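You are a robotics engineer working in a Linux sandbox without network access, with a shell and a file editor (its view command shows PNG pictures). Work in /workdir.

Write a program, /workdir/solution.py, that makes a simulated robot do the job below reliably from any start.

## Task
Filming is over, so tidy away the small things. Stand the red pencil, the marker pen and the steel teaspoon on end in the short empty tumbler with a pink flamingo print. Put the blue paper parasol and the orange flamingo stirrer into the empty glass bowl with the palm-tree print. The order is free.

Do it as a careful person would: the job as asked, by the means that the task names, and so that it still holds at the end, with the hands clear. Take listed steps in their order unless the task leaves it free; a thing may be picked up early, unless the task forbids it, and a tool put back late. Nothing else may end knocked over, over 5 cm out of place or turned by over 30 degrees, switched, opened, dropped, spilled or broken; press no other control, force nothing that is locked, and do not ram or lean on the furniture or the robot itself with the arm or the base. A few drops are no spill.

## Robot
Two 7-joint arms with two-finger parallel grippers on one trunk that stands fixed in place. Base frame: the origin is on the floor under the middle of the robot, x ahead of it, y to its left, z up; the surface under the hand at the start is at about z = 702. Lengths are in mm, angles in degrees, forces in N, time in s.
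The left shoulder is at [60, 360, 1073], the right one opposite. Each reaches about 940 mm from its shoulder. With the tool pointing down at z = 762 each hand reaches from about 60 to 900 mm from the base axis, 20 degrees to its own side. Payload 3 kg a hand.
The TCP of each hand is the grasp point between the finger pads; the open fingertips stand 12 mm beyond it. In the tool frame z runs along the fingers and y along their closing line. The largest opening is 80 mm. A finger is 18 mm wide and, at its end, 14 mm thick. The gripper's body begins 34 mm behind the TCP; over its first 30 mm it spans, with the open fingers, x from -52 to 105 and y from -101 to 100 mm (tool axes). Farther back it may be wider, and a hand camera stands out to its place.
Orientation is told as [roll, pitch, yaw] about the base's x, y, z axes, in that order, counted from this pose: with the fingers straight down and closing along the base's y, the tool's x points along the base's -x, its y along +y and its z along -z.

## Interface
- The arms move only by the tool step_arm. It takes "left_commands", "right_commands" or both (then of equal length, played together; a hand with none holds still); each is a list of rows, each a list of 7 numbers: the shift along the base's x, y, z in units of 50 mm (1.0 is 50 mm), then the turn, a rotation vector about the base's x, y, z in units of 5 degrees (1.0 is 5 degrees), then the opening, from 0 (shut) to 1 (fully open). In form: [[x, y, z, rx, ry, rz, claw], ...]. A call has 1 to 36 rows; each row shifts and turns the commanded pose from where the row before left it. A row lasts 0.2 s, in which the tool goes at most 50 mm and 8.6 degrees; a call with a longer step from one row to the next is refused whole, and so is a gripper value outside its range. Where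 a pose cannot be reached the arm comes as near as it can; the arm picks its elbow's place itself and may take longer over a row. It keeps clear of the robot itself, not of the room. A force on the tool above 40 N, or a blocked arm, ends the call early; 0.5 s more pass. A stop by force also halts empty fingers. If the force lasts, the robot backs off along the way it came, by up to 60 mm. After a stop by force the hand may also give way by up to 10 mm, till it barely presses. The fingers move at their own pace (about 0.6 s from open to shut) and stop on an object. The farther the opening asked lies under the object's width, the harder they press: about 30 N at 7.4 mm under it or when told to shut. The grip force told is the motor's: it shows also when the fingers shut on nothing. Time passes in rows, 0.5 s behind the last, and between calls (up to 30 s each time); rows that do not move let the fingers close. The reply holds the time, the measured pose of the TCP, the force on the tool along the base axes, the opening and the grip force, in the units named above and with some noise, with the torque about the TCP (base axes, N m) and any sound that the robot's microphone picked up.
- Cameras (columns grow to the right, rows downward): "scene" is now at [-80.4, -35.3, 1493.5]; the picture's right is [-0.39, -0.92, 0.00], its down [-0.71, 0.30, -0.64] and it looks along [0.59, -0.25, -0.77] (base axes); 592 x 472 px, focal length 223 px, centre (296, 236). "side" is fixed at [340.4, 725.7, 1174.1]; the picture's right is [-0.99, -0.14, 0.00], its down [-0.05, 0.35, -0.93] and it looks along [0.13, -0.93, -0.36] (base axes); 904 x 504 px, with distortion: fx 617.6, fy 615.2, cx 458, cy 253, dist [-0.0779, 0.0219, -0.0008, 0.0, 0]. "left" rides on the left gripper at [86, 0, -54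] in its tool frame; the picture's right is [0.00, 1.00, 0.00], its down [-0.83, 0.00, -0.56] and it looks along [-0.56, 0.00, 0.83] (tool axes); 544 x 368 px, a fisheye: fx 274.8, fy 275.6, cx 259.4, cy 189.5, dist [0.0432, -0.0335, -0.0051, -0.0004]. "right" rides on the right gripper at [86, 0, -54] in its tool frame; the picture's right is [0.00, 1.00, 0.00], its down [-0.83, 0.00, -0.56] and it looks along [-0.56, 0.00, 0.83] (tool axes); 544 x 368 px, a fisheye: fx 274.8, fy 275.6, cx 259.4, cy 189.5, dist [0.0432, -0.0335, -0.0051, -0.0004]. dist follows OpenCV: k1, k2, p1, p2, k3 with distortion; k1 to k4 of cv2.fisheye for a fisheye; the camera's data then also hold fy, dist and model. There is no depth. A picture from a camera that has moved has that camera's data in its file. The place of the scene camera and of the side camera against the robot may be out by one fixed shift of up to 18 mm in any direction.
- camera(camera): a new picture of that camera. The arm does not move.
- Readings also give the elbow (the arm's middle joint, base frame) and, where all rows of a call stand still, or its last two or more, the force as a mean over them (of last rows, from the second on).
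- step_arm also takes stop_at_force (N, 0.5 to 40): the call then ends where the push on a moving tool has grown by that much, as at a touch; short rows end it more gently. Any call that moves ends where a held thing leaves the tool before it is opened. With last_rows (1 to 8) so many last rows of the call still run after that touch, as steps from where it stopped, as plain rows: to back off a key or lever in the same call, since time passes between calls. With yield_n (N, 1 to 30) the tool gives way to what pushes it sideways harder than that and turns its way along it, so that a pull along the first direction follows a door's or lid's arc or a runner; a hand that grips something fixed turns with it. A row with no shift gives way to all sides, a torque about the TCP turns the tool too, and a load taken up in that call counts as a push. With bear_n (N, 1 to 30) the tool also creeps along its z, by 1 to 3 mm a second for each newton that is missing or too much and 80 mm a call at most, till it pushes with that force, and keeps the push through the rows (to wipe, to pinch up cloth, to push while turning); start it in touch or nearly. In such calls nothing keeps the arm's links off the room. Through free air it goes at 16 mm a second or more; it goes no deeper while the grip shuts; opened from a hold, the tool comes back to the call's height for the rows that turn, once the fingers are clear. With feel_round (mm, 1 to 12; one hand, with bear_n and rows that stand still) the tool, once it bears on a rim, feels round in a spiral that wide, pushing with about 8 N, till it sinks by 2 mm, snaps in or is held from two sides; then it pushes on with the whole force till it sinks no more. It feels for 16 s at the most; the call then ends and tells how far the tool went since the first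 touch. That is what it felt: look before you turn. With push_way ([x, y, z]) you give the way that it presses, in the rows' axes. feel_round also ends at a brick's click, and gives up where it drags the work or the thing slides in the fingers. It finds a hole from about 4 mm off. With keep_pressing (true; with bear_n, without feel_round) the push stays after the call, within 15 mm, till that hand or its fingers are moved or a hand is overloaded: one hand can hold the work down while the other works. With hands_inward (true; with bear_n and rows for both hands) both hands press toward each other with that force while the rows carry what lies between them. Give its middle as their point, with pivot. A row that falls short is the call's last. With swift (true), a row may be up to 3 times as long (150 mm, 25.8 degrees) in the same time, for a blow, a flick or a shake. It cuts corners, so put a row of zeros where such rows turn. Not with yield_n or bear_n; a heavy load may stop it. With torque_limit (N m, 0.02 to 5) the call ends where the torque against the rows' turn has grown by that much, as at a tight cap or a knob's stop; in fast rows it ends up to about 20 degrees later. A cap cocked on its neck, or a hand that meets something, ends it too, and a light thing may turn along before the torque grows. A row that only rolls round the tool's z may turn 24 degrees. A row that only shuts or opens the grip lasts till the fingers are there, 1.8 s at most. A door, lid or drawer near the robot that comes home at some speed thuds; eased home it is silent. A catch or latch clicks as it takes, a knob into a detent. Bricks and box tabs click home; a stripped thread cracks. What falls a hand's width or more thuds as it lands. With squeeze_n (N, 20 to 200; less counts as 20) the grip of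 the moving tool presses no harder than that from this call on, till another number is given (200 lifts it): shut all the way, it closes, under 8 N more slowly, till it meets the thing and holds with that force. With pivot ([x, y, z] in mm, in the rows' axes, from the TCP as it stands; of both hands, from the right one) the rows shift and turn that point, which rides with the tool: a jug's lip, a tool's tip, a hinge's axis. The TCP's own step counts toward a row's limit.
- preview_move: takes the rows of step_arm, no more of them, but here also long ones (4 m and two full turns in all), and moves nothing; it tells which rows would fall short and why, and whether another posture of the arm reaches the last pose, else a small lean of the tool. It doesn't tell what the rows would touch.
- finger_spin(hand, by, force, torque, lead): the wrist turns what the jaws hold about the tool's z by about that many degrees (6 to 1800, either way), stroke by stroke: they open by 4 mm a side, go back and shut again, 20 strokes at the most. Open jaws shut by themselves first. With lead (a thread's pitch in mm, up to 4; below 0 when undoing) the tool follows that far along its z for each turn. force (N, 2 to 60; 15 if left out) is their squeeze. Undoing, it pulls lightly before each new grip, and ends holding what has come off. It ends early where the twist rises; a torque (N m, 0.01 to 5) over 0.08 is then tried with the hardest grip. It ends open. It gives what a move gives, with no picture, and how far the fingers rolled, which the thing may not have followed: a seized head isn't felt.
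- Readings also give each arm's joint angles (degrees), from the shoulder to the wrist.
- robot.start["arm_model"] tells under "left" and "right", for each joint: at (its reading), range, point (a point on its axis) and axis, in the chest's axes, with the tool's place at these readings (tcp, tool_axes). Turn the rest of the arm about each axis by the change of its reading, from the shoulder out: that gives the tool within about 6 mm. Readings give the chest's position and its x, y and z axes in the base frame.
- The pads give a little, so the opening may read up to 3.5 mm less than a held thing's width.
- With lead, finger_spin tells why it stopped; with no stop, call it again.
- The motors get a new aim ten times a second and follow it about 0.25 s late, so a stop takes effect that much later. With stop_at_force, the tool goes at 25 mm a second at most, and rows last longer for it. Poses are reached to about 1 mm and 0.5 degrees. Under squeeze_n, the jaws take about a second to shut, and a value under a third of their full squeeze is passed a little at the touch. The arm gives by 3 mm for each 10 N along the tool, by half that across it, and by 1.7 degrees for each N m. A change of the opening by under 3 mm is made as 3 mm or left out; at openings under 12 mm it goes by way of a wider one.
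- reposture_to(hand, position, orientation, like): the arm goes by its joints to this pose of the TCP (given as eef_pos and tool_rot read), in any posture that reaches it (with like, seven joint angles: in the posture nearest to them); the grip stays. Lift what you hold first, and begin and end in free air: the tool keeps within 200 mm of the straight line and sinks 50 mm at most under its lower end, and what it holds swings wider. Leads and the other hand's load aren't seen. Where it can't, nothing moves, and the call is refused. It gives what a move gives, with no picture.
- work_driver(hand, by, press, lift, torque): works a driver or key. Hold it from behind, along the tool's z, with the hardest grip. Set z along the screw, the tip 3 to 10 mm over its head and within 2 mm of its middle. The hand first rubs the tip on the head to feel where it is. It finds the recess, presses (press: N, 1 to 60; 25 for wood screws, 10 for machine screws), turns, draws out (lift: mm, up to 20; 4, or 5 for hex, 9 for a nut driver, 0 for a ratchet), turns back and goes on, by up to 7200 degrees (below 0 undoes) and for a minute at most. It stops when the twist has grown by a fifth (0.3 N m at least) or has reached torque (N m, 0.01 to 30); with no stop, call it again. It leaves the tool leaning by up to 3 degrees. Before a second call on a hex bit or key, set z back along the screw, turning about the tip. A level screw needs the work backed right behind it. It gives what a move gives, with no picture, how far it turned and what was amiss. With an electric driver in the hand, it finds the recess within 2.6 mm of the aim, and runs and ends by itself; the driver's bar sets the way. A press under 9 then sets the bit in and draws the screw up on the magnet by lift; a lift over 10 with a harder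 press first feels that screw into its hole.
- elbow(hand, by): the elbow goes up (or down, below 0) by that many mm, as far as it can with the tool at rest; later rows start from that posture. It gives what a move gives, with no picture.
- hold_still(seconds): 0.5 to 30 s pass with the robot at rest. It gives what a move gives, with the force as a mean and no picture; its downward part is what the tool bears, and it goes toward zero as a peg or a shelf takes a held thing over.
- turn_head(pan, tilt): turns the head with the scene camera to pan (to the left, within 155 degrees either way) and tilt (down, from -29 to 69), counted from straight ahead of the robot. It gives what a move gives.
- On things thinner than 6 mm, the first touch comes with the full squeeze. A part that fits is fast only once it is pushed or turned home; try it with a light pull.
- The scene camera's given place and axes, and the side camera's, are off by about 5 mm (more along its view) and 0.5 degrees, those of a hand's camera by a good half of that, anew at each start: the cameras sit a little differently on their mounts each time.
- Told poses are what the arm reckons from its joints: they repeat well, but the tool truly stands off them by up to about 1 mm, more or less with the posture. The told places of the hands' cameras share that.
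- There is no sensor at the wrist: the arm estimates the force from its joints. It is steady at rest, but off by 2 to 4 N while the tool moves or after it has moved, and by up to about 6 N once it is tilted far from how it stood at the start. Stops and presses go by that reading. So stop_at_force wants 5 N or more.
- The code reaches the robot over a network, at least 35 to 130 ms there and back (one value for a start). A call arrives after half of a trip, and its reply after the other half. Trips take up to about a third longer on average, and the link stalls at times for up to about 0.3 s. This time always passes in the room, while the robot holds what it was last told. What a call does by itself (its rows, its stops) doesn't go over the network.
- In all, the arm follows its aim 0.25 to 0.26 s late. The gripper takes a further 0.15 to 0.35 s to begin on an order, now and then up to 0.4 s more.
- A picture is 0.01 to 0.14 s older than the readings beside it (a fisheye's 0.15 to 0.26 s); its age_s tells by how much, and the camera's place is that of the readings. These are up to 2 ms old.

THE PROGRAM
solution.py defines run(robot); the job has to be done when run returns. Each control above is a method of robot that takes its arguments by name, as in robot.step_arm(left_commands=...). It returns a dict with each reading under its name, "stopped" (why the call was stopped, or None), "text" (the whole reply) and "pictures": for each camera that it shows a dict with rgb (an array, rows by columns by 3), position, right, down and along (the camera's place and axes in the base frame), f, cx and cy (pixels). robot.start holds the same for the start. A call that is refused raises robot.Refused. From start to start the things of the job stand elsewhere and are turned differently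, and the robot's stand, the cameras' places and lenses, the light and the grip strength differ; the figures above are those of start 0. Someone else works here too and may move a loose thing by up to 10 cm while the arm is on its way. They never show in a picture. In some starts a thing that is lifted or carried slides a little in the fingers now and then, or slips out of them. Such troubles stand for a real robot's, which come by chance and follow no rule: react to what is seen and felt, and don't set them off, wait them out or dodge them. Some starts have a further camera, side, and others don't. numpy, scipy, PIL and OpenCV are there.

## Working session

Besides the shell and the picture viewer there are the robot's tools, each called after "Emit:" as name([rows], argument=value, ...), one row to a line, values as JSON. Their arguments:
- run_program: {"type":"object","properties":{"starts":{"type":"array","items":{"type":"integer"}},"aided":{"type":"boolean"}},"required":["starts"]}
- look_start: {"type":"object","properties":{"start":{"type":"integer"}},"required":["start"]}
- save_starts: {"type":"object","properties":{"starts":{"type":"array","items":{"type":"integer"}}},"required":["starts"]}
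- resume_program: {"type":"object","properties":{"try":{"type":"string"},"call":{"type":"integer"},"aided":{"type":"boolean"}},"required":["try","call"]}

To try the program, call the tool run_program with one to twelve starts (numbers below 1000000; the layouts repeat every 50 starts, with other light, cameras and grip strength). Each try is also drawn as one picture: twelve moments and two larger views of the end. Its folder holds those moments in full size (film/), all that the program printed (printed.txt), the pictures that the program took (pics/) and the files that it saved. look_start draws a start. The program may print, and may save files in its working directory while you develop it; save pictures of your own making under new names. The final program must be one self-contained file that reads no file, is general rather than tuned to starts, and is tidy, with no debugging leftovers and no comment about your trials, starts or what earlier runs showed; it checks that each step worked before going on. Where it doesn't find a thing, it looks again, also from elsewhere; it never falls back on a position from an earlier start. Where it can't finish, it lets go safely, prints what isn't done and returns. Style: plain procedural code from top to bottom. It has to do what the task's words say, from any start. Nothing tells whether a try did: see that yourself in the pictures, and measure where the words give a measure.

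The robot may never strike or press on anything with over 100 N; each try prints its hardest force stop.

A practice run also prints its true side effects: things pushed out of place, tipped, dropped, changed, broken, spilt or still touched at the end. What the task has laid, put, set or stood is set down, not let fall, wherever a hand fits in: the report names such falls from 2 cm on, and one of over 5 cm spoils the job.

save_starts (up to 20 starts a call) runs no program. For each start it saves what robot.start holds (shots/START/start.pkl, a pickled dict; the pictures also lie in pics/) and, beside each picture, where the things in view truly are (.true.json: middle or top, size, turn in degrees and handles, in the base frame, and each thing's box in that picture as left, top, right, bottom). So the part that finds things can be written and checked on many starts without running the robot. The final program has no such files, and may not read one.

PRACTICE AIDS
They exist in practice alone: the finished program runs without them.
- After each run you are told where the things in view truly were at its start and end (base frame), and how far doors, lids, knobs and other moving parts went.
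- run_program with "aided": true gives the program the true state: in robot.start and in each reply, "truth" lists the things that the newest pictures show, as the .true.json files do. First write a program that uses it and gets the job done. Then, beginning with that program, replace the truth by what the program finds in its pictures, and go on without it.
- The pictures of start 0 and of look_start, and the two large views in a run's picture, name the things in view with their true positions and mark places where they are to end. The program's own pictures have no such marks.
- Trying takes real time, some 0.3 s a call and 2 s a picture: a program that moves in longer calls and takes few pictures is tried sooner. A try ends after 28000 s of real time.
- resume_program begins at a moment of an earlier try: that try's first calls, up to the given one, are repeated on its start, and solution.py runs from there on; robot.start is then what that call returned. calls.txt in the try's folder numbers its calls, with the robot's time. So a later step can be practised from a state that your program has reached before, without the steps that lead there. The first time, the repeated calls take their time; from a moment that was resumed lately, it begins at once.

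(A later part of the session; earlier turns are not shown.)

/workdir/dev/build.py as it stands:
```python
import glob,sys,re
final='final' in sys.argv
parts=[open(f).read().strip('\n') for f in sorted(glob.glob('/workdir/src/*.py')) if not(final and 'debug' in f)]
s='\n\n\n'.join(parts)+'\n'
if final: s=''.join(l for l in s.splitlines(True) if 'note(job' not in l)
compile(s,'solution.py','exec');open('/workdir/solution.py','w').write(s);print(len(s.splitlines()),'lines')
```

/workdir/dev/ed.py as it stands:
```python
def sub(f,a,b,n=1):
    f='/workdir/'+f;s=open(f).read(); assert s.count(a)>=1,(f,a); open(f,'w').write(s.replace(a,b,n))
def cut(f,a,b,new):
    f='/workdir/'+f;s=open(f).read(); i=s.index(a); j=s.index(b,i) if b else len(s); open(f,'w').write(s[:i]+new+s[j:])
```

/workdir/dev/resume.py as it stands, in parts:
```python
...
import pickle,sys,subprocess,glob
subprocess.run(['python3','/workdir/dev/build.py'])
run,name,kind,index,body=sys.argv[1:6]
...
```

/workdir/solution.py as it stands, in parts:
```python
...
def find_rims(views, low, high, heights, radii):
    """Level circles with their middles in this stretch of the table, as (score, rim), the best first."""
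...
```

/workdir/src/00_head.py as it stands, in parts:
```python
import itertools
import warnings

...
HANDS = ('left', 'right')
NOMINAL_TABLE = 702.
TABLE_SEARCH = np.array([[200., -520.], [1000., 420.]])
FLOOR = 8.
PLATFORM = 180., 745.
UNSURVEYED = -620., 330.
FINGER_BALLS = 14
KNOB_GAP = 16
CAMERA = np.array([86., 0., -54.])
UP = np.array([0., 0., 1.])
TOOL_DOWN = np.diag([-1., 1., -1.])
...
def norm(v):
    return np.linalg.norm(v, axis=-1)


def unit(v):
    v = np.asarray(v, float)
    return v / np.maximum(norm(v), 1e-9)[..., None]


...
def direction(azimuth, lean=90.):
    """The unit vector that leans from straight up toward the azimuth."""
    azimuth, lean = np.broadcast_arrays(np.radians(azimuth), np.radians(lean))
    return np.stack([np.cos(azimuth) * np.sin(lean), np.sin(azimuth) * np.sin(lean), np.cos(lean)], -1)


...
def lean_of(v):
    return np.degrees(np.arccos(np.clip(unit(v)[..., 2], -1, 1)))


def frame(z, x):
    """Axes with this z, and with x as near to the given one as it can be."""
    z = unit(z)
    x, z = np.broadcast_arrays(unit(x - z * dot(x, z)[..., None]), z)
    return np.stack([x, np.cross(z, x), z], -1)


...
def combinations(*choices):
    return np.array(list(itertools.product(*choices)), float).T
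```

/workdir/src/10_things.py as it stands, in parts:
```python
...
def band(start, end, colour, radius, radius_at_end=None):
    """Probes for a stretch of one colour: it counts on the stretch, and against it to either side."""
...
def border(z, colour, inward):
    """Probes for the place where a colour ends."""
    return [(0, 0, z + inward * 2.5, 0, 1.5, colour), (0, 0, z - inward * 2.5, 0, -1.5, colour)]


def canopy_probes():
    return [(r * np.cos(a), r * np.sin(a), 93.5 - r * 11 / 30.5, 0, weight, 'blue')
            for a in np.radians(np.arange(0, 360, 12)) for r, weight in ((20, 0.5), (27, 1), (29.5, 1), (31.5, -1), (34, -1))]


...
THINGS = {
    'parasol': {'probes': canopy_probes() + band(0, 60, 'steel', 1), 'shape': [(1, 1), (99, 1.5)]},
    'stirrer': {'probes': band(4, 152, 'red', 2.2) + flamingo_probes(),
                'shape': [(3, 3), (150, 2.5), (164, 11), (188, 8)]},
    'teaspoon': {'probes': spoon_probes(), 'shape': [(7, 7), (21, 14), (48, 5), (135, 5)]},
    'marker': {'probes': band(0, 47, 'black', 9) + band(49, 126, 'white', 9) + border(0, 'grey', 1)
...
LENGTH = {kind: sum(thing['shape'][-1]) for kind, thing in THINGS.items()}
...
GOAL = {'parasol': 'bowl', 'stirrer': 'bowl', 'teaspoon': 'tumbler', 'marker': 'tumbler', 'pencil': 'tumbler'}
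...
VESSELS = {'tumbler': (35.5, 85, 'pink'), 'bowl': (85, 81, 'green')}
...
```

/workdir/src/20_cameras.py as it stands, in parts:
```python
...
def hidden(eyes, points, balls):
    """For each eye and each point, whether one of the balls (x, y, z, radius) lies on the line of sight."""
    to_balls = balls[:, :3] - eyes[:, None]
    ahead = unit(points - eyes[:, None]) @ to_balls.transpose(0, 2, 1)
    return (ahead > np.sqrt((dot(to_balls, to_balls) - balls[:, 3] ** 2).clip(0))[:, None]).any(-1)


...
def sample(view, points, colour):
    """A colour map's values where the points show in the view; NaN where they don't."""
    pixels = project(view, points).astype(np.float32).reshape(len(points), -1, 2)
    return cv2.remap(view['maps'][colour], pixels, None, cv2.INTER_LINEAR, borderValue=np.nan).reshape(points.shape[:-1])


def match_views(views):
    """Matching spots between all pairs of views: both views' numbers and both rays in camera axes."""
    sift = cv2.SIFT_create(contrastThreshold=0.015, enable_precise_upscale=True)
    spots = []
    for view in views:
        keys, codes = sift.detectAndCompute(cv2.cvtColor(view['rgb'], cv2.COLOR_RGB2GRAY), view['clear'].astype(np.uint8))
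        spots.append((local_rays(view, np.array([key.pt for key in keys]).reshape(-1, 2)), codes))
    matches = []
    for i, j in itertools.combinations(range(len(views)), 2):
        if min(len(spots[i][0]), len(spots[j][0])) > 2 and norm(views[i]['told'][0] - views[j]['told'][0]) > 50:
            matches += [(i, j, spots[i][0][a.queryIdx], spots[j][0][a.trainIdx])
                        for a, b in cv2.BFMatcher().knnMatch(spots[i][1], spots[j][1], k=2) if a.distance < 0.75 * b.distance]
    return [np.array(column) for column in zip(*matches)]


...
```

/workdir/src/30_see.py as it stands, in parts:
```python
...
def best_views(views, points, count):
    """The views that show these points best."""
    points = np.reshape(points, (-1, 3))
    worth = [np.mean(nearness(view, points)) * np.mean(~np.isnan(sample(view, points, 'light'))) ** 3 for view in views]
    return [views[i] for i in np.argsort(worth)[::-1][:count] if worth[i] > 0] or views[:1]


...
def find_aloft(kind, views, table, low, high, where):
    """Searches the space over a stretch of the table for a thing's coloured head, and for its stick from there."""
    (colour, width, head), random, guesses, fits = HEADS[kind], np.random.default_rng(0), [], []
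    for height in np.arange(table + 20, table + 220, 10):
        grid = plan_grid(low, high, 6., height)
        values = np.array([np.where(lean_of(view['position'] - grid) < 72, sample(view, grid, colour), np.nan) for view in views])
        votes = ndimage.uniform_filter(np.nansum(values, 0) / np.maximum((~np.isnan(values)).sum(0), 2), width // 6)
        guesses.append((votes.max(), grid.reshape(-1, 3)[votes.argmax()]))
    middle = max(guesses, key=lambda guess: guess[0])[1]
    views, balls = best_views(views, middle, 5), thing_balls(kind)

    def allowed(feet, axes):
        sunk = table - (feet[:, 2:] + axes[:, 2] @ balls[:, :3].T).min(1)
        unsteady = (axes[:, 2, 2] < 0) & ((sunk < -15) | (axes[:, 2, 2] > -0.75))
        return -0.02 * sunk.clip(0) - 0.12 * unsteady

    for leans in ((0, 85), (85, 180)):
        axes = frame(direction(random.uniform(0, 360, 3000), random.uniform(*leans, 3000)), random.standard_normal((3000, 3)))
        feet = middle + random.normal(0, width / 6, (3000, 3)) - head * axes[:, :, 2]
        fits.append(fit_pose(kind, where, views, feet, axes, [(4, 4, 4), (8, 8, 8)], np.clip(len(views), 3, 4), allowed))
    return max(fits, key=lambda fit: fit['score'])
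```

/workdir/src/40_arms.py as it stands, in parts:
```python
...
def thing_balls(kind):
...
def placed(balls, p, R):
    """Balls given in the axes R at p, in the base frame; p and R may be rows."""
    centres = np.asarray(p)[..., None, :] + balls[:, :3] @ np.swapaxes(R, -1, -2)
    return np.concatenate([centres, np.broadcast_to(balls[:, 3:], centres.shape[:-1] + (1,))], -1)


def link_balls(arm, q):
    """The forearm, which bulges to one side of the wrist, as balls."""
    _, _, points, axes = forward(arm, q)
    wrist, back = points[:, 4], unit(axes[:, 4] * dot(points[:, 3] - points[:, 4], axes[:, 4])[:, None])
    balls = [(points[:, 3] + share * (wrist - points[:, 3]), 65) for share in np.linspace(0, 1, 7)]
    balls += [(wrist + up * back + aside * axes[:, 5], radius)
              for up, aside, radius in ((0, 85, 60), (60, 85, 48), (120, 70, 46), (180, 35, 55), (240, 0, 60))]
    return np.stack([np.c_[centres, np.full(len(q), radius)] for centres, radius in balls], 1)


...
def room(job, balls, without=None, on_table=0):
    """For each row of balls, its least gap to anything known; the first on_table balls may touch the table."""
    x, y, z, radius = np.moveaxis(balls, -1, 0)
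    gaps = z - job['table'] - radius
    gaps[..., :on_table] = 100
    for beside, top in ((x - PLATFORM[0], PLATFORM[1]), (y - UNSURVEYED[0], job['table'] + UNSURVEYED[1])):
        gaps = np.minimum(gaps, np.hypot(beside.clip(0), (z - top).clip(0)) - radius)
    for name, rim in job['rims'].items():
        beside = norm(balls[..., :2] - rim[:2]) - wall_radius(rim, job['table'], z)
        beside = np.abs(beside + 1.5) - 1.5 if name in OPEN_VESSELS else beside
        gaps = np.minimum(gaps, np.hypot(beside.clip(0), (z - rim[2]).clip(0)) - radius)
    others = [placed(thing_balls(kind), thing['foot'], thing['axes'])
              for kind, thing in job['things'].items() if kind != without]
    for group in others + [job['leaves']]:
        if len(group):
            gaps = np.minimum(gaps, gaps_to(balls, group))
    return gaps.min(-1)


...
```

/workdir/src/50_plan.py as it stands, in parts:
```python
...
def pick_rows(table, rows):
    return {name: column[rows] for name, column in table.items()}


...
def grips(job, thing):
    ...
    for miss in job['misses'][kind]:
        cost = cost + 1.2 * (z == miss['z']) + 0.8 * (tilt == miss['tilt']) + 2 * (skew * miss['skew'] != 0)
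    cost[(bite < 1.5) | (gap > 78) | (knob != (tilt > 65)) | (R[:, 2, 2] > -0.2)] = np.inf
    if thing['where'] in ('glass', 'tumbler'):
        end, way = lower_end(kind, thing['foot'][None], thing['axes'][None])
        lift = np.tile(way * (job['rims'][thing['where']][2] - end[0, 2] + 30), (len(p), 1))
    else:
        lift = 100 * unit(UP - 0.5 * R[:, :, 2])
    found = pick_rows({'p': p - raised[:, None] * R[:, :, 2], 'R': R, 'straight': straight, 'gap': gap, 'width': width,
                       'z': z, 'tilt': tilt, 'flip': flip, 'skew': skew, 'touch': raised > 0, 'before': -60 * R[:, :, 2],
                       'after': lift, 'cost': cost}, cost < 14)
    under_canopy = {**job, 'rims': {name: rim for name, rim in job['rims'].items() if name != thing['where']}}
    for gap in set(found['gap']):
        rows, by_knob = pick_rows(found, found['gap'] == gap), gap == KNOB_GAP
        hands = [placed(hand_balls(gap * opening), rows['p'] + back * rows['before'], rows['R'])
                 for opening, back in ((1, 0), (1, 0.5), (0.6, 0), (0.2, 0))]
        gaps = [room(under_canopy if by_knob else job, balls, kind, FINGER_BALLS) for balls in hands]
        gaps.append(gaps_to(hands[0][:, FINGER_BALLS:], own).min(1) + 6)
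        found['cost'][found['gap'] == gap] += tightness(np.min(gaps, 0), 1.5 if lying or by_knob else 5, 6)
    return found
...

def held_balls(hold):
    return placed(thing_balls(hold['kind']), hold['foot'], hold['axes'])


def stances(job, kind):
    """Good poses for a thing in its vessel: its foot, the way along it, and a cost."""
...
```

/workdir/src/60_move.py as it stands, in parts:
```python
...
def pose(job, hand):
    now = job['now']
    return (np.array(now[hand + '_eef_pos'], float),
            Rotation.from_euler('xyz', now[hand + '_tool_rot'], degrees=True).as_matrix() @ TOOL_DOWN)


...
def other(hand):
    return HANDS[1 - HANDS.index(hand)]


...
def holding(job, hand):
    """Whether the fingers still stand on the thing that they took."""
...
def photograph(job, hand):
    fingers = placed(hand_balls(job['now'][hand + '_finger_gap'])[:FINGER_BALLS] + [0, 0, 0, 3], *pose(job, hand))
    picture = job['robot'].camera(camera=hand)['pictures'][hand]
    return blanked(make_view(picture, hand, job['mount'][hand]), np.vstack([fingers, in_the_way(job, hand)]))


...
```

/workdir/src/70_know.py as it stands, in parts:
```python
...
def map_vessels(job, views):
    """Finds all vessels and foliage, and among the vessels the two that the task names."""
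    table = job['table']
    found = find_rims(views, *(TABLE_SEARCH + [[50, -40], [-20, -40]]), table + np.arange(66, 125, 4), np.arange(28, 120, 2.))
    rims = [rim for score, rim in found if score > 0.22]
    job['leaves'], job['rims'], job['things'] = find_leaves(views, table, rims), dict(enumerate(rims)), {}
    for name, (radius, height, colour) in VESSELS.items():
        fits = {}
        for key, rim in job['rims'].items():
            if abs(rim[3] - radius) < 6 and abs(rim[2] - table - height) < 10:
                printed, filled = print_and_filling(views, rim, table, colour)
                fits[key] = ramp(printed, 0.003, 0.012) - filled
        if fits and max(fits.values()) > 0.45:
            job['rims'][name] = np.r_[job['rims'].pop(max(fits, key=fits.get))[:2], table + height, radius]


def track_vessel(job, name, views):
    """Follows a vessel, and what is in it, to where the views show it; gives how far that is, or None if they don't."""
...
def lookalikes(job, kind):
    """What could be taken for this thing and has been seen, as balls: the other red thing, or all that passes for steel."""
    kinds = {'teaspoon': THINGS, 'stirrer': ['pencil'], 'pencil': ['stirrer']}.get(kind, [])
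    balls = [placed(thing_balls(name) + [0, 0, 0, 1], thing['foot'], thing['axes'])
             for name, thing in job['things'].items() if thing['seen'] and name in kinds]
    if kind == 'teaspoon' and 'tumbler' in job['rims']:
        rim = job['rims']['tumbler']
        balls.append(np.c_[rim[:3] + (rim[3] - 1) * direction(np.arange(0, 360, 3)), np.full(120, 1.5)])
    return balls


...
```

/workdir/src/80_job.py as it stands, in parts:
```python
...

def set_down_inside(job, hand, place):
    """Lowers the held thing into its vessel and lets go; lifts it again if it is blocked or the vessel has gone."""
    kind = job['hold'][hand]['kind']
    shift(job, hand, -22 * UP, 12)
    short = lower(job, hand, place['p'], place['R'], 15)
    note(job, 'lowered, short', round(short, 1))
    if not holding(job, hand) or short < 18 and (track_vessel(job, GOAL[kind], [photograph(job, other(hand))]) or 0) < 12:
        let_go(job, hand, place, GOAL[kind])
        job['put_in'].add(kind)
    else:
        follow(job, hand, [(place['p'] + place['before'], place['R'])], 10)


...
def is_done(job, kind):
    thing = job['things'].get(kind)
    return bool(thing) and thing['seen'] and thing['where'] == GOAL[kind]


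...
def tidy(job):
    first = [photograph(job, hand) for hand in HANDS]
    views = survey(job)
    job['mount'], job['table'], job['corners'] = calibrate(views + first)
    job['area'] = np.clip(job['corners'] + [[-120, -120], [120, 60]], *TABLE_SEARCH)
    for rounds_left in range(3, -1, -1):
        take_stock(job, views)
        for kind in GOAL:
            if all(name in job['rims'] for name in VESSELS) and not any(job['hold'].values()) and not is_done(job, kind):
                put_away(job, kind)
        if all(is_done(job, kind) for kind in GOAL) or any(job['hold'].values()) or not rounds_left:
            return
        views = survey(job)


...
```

```bash
cd /workdir && cp -r src dev/src_before_tidy && python3 dev/build.py final && python3 -m pyflakes solution.py 2>&1 | head; awk 'length>120{print FILENAME":"FNR": "length}' solution.py | wc -l; for f in src/[0-8]*.py; do awk 'length>120 && !/note\(job/{print FILENAME":"FNR": "$0}' $f; done; python3 dev/build.py
```

```text
1424 lines
python3.13: No module named pyflakes
29
src/10_things.py:23:             for a in np.radians(np.arange(0, 360, 12)) for r, weight in ((20, 0.5), (27, 1), (29.5, 1), (31.5, -1), (34, -1))]
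src/10_things.py:48:     'pencil': {'probes': band(12, 148, 'red', 3.7) + band(150, 162, 'grey', 3.7) + border(12, 'red', 1) + border(148, 'red', -1),
src/10_things.py:62:     'stirrer': [(177, 20, 0, np.inf, 0), (164.5, 20, 0, np.inf, 1.5), (136, 4.5, 0, 0.5, 1), (110, 4.5, 0, 0.8, 1.5), (80, 4.5, 0, 0.5, 1)],
src/20_cameras.py:88:     return cv2.remap(view['maps'][colour], pixels, None, cv2.INTER_LINEAR, borderValue=np.nan).reshape(points.shape[:-1])
src/20_cameras.py:96:         keys, codes = sift.detectAndCompute(cv2.cvtColor(view['rgb'], cv2.COLOR_RGB2GRAY), view['clear'].astype(np.uint8))
src/20_cameras.py:102:                         for a, b in cv2.BFMatcher().knnMatch(spots[i][1], spots[j][1], k=2) if a.distance < 0.75 * b.distance]
src/20_cameras.py:107:     """Finds each camera's mounting error, as the one at which matching rays meet; also the table's height and corners."""
src/30_see.py:146:         values = np.array([np.where(lean_of(view['position'] - grid) < 72, sample(view, grid, colour), np.nan) for view in views])
src/30_see.py:158:         axes = frame(direction(random.uniform(0, 360, 3000), random.uniform(*leans, 3000)), random.standard_normal((3000, 3)))
src/30_see.py:160:         fits.append(fit_pose(kind, where, views, feet, axes, [(4, 4, 4), (8, 8, 8)], np.clip(len(views), 3, 4), allowed))
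src/40_arms.py:46:         change = np.degrees(J @ np.linalg.solve(J.transpose(0, 2, 1) @ J + 60 * np.eye(6), miss[..., None]))[..., 0] * ease
src/50_plan.py:30:     """Fingers that close across an axis, come from that side and tilt toward the foot; flip -1 turns the camera away."""
src/50_plan.py:38:     lying, own = thing['where'] == 'table' and abs(axis[2]) < 0.5, placed(thing_balls(kind), thing['foot'], thing['axes'])
src/50_plan.py:67:                        'z': z, 'tilt': tilt, 'flip': flip, 'skew': skew, 'touch': raised > 0, 'before': -60 * R[:, :, 2],
src/50_plan.py:180:     z, veer, behind, turn, tilt, spin = combinations(np.linspace(5, LENGTH[kind] - 5, 14), range(-60, 61, 15), (6, 10, 16, 24),
src/50_plan.py:181:                                                      range(-40, 41, 10), (0, 15, 25, 30, 35, 45), (0, 45, -45, 90, -90, 180))
src/50_plan.py:182:     radius, own = np.interp(z, *np.array(THINGS[kind]['shape']).T), placed(thing_balls(kind), thing['foot'], thing['axes'])
src/50_plan.py:186:         rakes = {'start': along(thing, z) - way * behind[:, None], 'way': way, 'azimuth': outward + turn, 'tilt': tilt, 'spin': spin}
src/50_plan.py:194:             gaps = [room(job, placed(hand_balls(0), p + rise * UP, R), kind, FINGER_BALLS) for p, R in poses for rise in (0, 35, 70)]
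src/60_move.py:148:     azimuth, lean, distance, spin = combinations(range(0, 360, 20), (3, 20, 35, 50, 62), (230, 290, 380), range(0, 360, 60))
src/60_move.py:154:     cost = (distance / 75 + (lean / 60) ** 2 + (lean_of(-R[:, :, 2]) / 60) ** 4 + (norm(p - pose(job, hand)[0]) / 500) ** 2
src/70_know.py:18:     found = find_rims(views, *(TABLE_SEARCH + [[50, -40], [-20, -40]]), table + np.arange(66, 125, 4), np.arange(28, 120, 2.))
src/70_know.py:58:     """What could be taken for this thing and has been seen, as balls: the other red thing, or all that passes for steel."""
src/70_know.py:89:         fit = find_aloft(kind, views, table, low, high, 'glass' if (kind, expected) == ('parasol', 'glass') else 'aloft')
src/70_know.py:102:     rims = find_rims(best_views(views, spot, 5), spot - 45, spot + 45, spot[2] + np.arange(10, 65, 2), np.arange(26, 42, 2.))
src/70_know.py:157:     """Whether the hand's camera shows the thing in its known place; one that was seen there again is not doubted twice."""
src/70_know.py:171:     """Measures whether the thing has swung or slid in the fingers, and keeps its new pose if the views leave no doubt."""
src/80_job.py:75:     if not holding(job, hand) or short < 18 and (track_vessel(job, GOAL[kind], [photograph(job, other(hand))]) or 0) < 12:
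src/80_job.py:172:             if all(name in job['rims'] for name in VESSELS) and not any(job['hold'].values()) and not is_done(job, kind):
1487 lines
```

```bash
cd /workdir && cat > dev/tidy1.py <<'EOF'
import sys; sys.path.insert(0,'/workdir/dev')
from ed import sub
f='src/00_head.py'
sub(f,'import itertools\n','''"""Stands the pencil, the marker and the teaspoon in the flamingo tumbler; puts parasol and stirrer in the palm bowl.

The hands' cameras survey the table, which also calibrates them. Then, for each thing in turn: look closely, plan a
grip together with a way into the vessel, pick it up, check it with the other hand's camera, set it down, look again.
Lengths are in mm and angles in degrees. The dict `job` holds all that is known; p and R are a tool's place and axes.
"""
import itertools
''')
sub(f,'''NOMINAL_TABLE = 702.
TABLE_SEARCH = np.array([[200., -520.], [1000., 420.]])
FLOOR = 8.
PLATFORM = 180., 745.
UNSURVEYED = -620., 330.
FINGER_BALLS = 14
KNOB_GAP = 16
CAMERA = np.array([86., 0., -54.])
''','''NOMINAL_TABLE = 702.
TABLE_SEARCH = np.array([[200., -520.], [1000., 420.]])  # the corners of the stretch that is searched
FLOOR = 8.  # a vessel's floor over the table
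PLATFORM = 180., 745.  # the robot's own stand: up to this x, and this high
UNSURVEYED = -620., 330.  # to the right of this y, the arms stay this far over the table
FINGER_BALLS = 14  # so many of the hand's balls are its fingers
KNOB_GAP = 16  # the opening with which the knob on top of the parasol is approached
CAMERA = np.array([86., 0., -54.])  # in the tool's axes
''')
f='src/10_things.py'
sub(f,'''    return [(r * np.cos(a), r * np.sin(a), 93.5 - r * 11 / 30.5, 0, weight, 'blue')
            for a in np.radians(np.arange(0, 360, 12)) for r, weight in ((20, 0.5), (27, 1), (29.5, 1), (31.5, -1), (34, -1))]
''','''    rings = (20, 0.5), (27, 1), (29.5, 1), (31.5, -1), (34, -1)
    return [(r * np.cos(a), r * np.sin(a), 93.5 - r * 11 / 30.5, 0, weight, 'blue')
            for a in np.radians(np.arange(0, 360, 12)) for r, weight in rings]
''')
sub(f,'''band(150, 162, 'grey', 3.7) + border(12, 'red', 1) + border(148, 'red', -1),''','''band(150, 162, 'grey', 3.7)
               + border(12, 'red', 1) + border(148, 'red', -1),''')
sub(f,'''(164.5, 20, 0, np.inf, 1.5), (136, 4.5''','''(164.5, 20, 0, np.inf, 1.5),
                (136, 4.5''')
f='src/20_cameras.py'
sub(f,'''    return cv2.remap(view['maps'][colour], pixels, None, cv2.INTER_LINEAR, borderValue=np.nan).reshape(points.shape[:-1])
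''','''    values = cv2.remap(view['maps'][colour], pixels, None, cv2.INTER_LINEAR, borderValue=np.nan)
    return values.reshape(points.shape[:-1])
''')
sub(f,'''        keys, codes = sift.detectAndCompute(cv2.cvtColor(view['rgb'], cv2.COLOR_RGB2GRAY), view['clear'].astype(np.uint8))
''','''        grey = cv2.cvtColor(view['rgb'], cv2.COLOR_RGB2GRAY)
        keys, codes = sift.detectAndCompute(grey, view['clear'].astype(np.uint8))
''')
sub(f,'''            matches += [(i, j, spots[i][0][a.queryIdx], spots[j][0][a.trainIdx])
                        for a, b in cv2.BFMatcher().knnMatch(spots[i][1], spots[j][1], k=2) if a.distance < 0.75 * b.distance]
''','''            pairs = cv2.BFMatcher().knnMatch(spots[i][1], spots[j][1], k=2)
            matches += [(i, j, spots[i][0][a.queryIdx], spots[j][0][a.trainIdx])
                        for a, b in pairs if a.distance < 0.75 * b.distance]
''')
sub(f,'''"""Finds each camera's mounting error, as the one at which matching rays meet; also the table's height and corners."""''',
 '''"""Each camera's mounting error, as the one at which matching rays meet; also the table's height and corners."""''')
f='src/30_see.py'
sub(f,'''        values = np.array([np.where(lean_of(view['position'] - grid) < 72, sample(view, grid, colour), np.nan) for view in views])
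''','''        values = np.array([np.where(lean_of(view['position'] - grid) < 72, sample(view, grid, colour), np.nan)
                           for view in views])
''')
sub(f,'''        axes = frame(direction(random.uniform(0, 360, 3000), random.uniform(*leans, 3000)), random.standard_normal((3000, 3)))
''','''        ways = direction(random.uniform(0, 360, 3000), random.uniform(*leans, 3000))
        axes = frame(ways, random.standard_normal((3000, 3)))
''')
sub(f,'''    views, balls = best_views(views, middle, 5), thing_balls(kind)
''','''    views, balls = best_views(views, middle, 5), thing_balls(kind)
    witnesses = np.clip(len(views), 3, 4)
''')
sub(f,'''[(4, 4, 4), (8, 8, 8)], np.clip(len(views), 3, 4), allowed))''','''[(4, 4, 4), (8, 8, 8)], witnesses, allowed))''')
f='src/40_arms.py'
sub(f,'''        change = np.degrees(J @ np.linalg.solve(J.transpose(0, 2, 1) @ J + 60 * np.eye(6), miss[..., None]))[..., 0] * ease
''','''        damped = J.transpose(0, 2, 1) @ J + 60 * np.eye(6)
        change = np.degrees(J @ np.linalg.solve(damped, miss[..., None]))[..., 0] * ease
''')
sub(f,'''def link_balls(arm, q):''','''def body(thing):
    """A thing's balls where it is."""
    return placed(thing_balls(thing['kind']), thing['foot'], thing['axes'])


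def link_balls(arm, q):''')
sub(f,'''    others = [placed(thing_balls(kind), thing['foot'], thing['axes'])
              for kind, thing in job['things'].items() if kind != without]
''','''    others = [body(thing) for kind, thing in job['things'].items() if kind != without]
''')
f='src/50_plan.py'
sub(f,'''"""Fingers that close across an axis, come from that side and tilt toward the foot; flip -1 turns the camera away."""''',
 '''"""Fingers that close across an axis, come from that side and tilt toward the foot; flip -1 turns the hand round."""''')
sub(f,'''abs(axis[2]) < 0.5, placed(thing_balls(kind), thing['foot'], thing['axes'])''','''abs(axis[2]) < 0.5, body(thing)''')
sub(f,'''    found = pick_rows({'p': p - raised[:, None] * R[:, :, 2], 'R': R, 'straight': straight, 'gap': gap, 'width': width,
                       'z': z, 'tilt': tilt, 'flip': flip, 'skew': skew, 'touch': raised > 0, 'before': -60 * R[:, :, 2],
                       'after': lift, 'cost': cost}, cost < 14)
''','''    found = pick_rows({'p': p - raised[:, None] * R[:, :, 2], 'R': R, 'straight': straight, 'gap': gap, 'width': width,
                       'z': z, 'tilt': tilt, 'flip': flip, 'skew': skew, 'touch': raised > 0,
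                       'before': -60 * R[:, :, 2], 'after': lift, 'cost': cost}, cost < 14)
''')
sub(f,'''def held_balls(hold):
    return placed(thing_balls(hold['kind']), hold['foot'], hold['axes'])


''','')
sub(f,'held_balls(hold)','body(hold)')
sub(f,'''    z, veer, behind, turn, tilt, spin = combinations(np.linspace(5, LENGTH[kind] - 5, 14), range(-60, 61, 15), (6, 10, 16, 24),
                                                     range(-40, 41, 10), (0, 15, 25, 30, 35, 45), (0, 45, -45, 90, -90, 180))
    radius, own = np.interp(z, *np.array(THINGS[kind]['shape']).T), placed(thing_balls(kind), thing['foot'], thing['axes'])
''','''    z, veer, behind, turn, tilt, spin = combinations(
        np.linspace(5, LENGTH[kind] - 5, 14), range(-60, 61, 15), (6, 10, 16, 24),
        range(-40, 41, 10), (0, 15, 25, 30, 35, 45), (0, 45, -45, 90, -90, 180))
    radius, own = np.interp(z, *np.array(THINGS[kind]['shape']).T), body(thing)
''')
sub(f,''''way': way, 'azimuth': outward + turn,''',''''way': way,
                 'azimuth': outward + turn,''')
sub(f,'''kind, FINGER_BALLS) for p, R in poses for rise''','''kind, FINGER_BALLS)
                    for p, R in poses for rise''')
f='src/60_move.py'
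sub(f,'held_balls(hold)','body(hold)')
sub(f,'''combinations(range(0, 360, 20), (3, 20, 35, 50, 62), (230, 290, 380), range(0, 360, 60))''','''combinations(
        range(0, 360, 20), (3, 20, 35, 50, 62), (230, 290, 380), range(0, 360, 60))''')
sub(f,'''    cost = (distance / 75 + (lean / 60) ** 2 + (lean_of(-R[:, :, 2]) / 60) ** 4 + (norm(p - pose(job, hand)[0]) / 500) ** 2
            + 3 * (back @ unit(points[-1] - points[0])) ** 4 + 8 * hidden(eyes, points, np.vstack(screens)).mean(1))
''','''    cost = (distance / 75 + (lean / 60) ** 2 + (lean_of(-R[:, :, 2]) / 60) ** 4
            + (norm(p - pose(job, hand)[0]) / 500) ** 2 + 3 * (back @ unit(points[-1] - points[0])) ** 4
            + 8 * hidden(eyes, points, np.vstack(screens)).mean(1))
''')
f='src/70_know.py'
sub(f,'''    table = job['table']
    found = find_rims(views, *(TABLE_SEARCH + [[50, -40], [-20, -40]]), table''','''    table, (low, high) = job['table'], TABLE_SEARCH + [[50, -40], [-20, -40]]
    found = find_rims(views, low, high, table''')
sub(f,'''"""What could be taken for this thing and has been seen, as balls: the other red thing, or all that passes for steel."""''',
 '''"""What has been seen and could be taken for this thing, as balls: the other red thing, or all that is like steel."""''')
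sub(f,'''    balls = [placed(thing_balls(name) + [0, 0, 0, 1], thing['foot'], thing['axes'])
             for name, thing in job['things'].items() if thing['seen'] and name in kinds]
''','''    balls = [body(thing) + [0, 0, 0, 1] for name, thing in job['things'].items() if thing['seen'] and name in kinds]
''')
sub(f,'''        fit = find_aloft(kind, views, table, low, high, 'glass' if (kind, expected) == ('parasol', 'glass') else 'aloft')
''','''        where = 'glass' if (kind, expected) == ('parasol', 'glass') else 'aloft'
        fit = find_aloft(kind, views, table, low, high, where)
''')
sub(f,'''    rims = find_rims(best_views(views, spot, 5), spot - 45, spot + 45, spot[2] + np.arange(10, 65, 2), np.arange(26, 42, 2.))
''','''    heights, radii = spot[2] + np.arange(10, 65, 2), np.arange(26, 42, 2.)
    rims = find_rims(best_views(views, spot, 5), spot - 45, spot + 45, heights, radii)
''')
sub(f,'''"""Whether the hand's camera shows the thing in its known place; one that was seen there again is not doubted twice."""''',
 '''"""Whether the hand's camera shows the thing in its known place, or a closer look has confirmed that place."""''')
sub(f,'''"""Measures whether the thing has swung or slid in the fingers, and keeps its new pose if the views leave no doubt."""''',
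 '''"""Measures how the thing has swung or slid in the fingers, and keeps its new pose if the views leave no doubt."""''')
f='src/80_job.py'
sub(f,'''    if not holding(job, hand) or short < 18 and (track_vessel(job, GOAL[kind], [photograph(job, other(hand))]) or 0) < 12:
''','''    if not holding(job, hand) or short < 18 and not vessel_moved(job, GOAL[kind], other(hand)):
''')
sub(f,'''def set_down_inside(job, hand, place):''','''def vessel_moved(job, name, hand):
    return (track_vessel(job, name, [photograph(job, hand)]) or 0) >= 12


def set_down_inside(job, hand, place):''')
sub(f,'''        for kind in GOAL:
            if all(name in job['rims'] for name in VESSELS) and not any(job['hold'].values()) and not is_done(job, kind):
''','''        for kind in GOAL if all(name in job['rims'] for name in VESSELS) else ():
            if not any(job['hold'].values()) and not is_done(job, kind):
''')
EOF
python3 dev/tidy1.py && python3 dev/build.py final && awk 'length>120{print FILENAME":"FNR": "$0}' solution.py; grep -n "held_balls" -r src dev/*.py | head
cat > dev/lint.py <<'EOF'
import ast,builtins
src=open('/workdir/solution.py').read();t=ast.parse(src)
loads={n.id for n in ast.walk(t) if isinstance(n,ast.Name) and isinstance(n.ctx,ast.Load)}
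for n in t.body:
    if isinstance(n,ast.FunctionDef):
        if n.name not in loads and n.name!='run': print('unused function',n.name)
        st={x.id for x in ast.walk(n) if isinstance(x,ast.Name) and isinstance(x.ctx,ast.Store)}|{a.arg for x in ast.walk(n) if isinstance(x,ast.arguments) for a in x.args}
        ld={x.id for x in ast.walk(n) if isinstance(x,ast.Name) and isinstance(x.ctx,ast.Load)}
        for v in st-ld-{'_'}: print(n.name,'unused',v)
    if isinstance(n,ast.Assign):
        for x in ast.walk(n.targets[0]):
            if isinstance(x,ast.Name) and x.id not in loads: print('unused const',x.id)
    if isinstance(n,(ast.Import,ast.ImportFrom)):
        for a in n.names:
            if (a.asname or a.name) not in loads: print('unused import',a.name)
stores={n.id for n in ast.walk(t) if isinstance(n,ast.Name) and isinstance(n.ctx,ast.Store)}|{a.arg for x in ast.walk(t) if isinstance(x,ast.arguments) for a in x.args+([x.vararg] if x.vararg else [])+([x.kwarg] if x.kwarg else [])}|{n.name for n in ast.walk(t) if isinstance(n,(ast.FunctionDef,ast.ExceptHandler))}|{a.asname or a.name for n in ast.walk(t) if isinstance(n,(ast.Import,ast.ImportFrom)) for a in n.names}
print('undefined',loads-stores-set(dir(builtins)))
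EOF
python3 dev/lint.py
```

```text
1450 lines
solution.py:1116:     """What has been seen and could be taken for this thing, as balls: the other red thing, or all that is like steel."""
dev/tidy1.py:97:sub(f,'''def held_balls(hold):
dev/tidy1.py:102:sub(f,'held_balls(hold)','body(hold)')
dev/tidy1.py:116:sub(f,'held_balls(hold)','body(hold)')
undefined set()
```

```bash
cd /workdir && python3 - <<'EOF'
import sys; sys.path.insert(0,'/workdir/dev')
from ed import sub
sub('src/70_know.py','''"""What has been seen and could be taken for this thing, as balls: the other red thing, or all that is like steel."""''','''"""What is known and could be taken for this thing, as balls: the other red thing, or all that is like steel."""''')
EOF
python3 dev/build.py; nproc
```

```text
1513 lines
2
```

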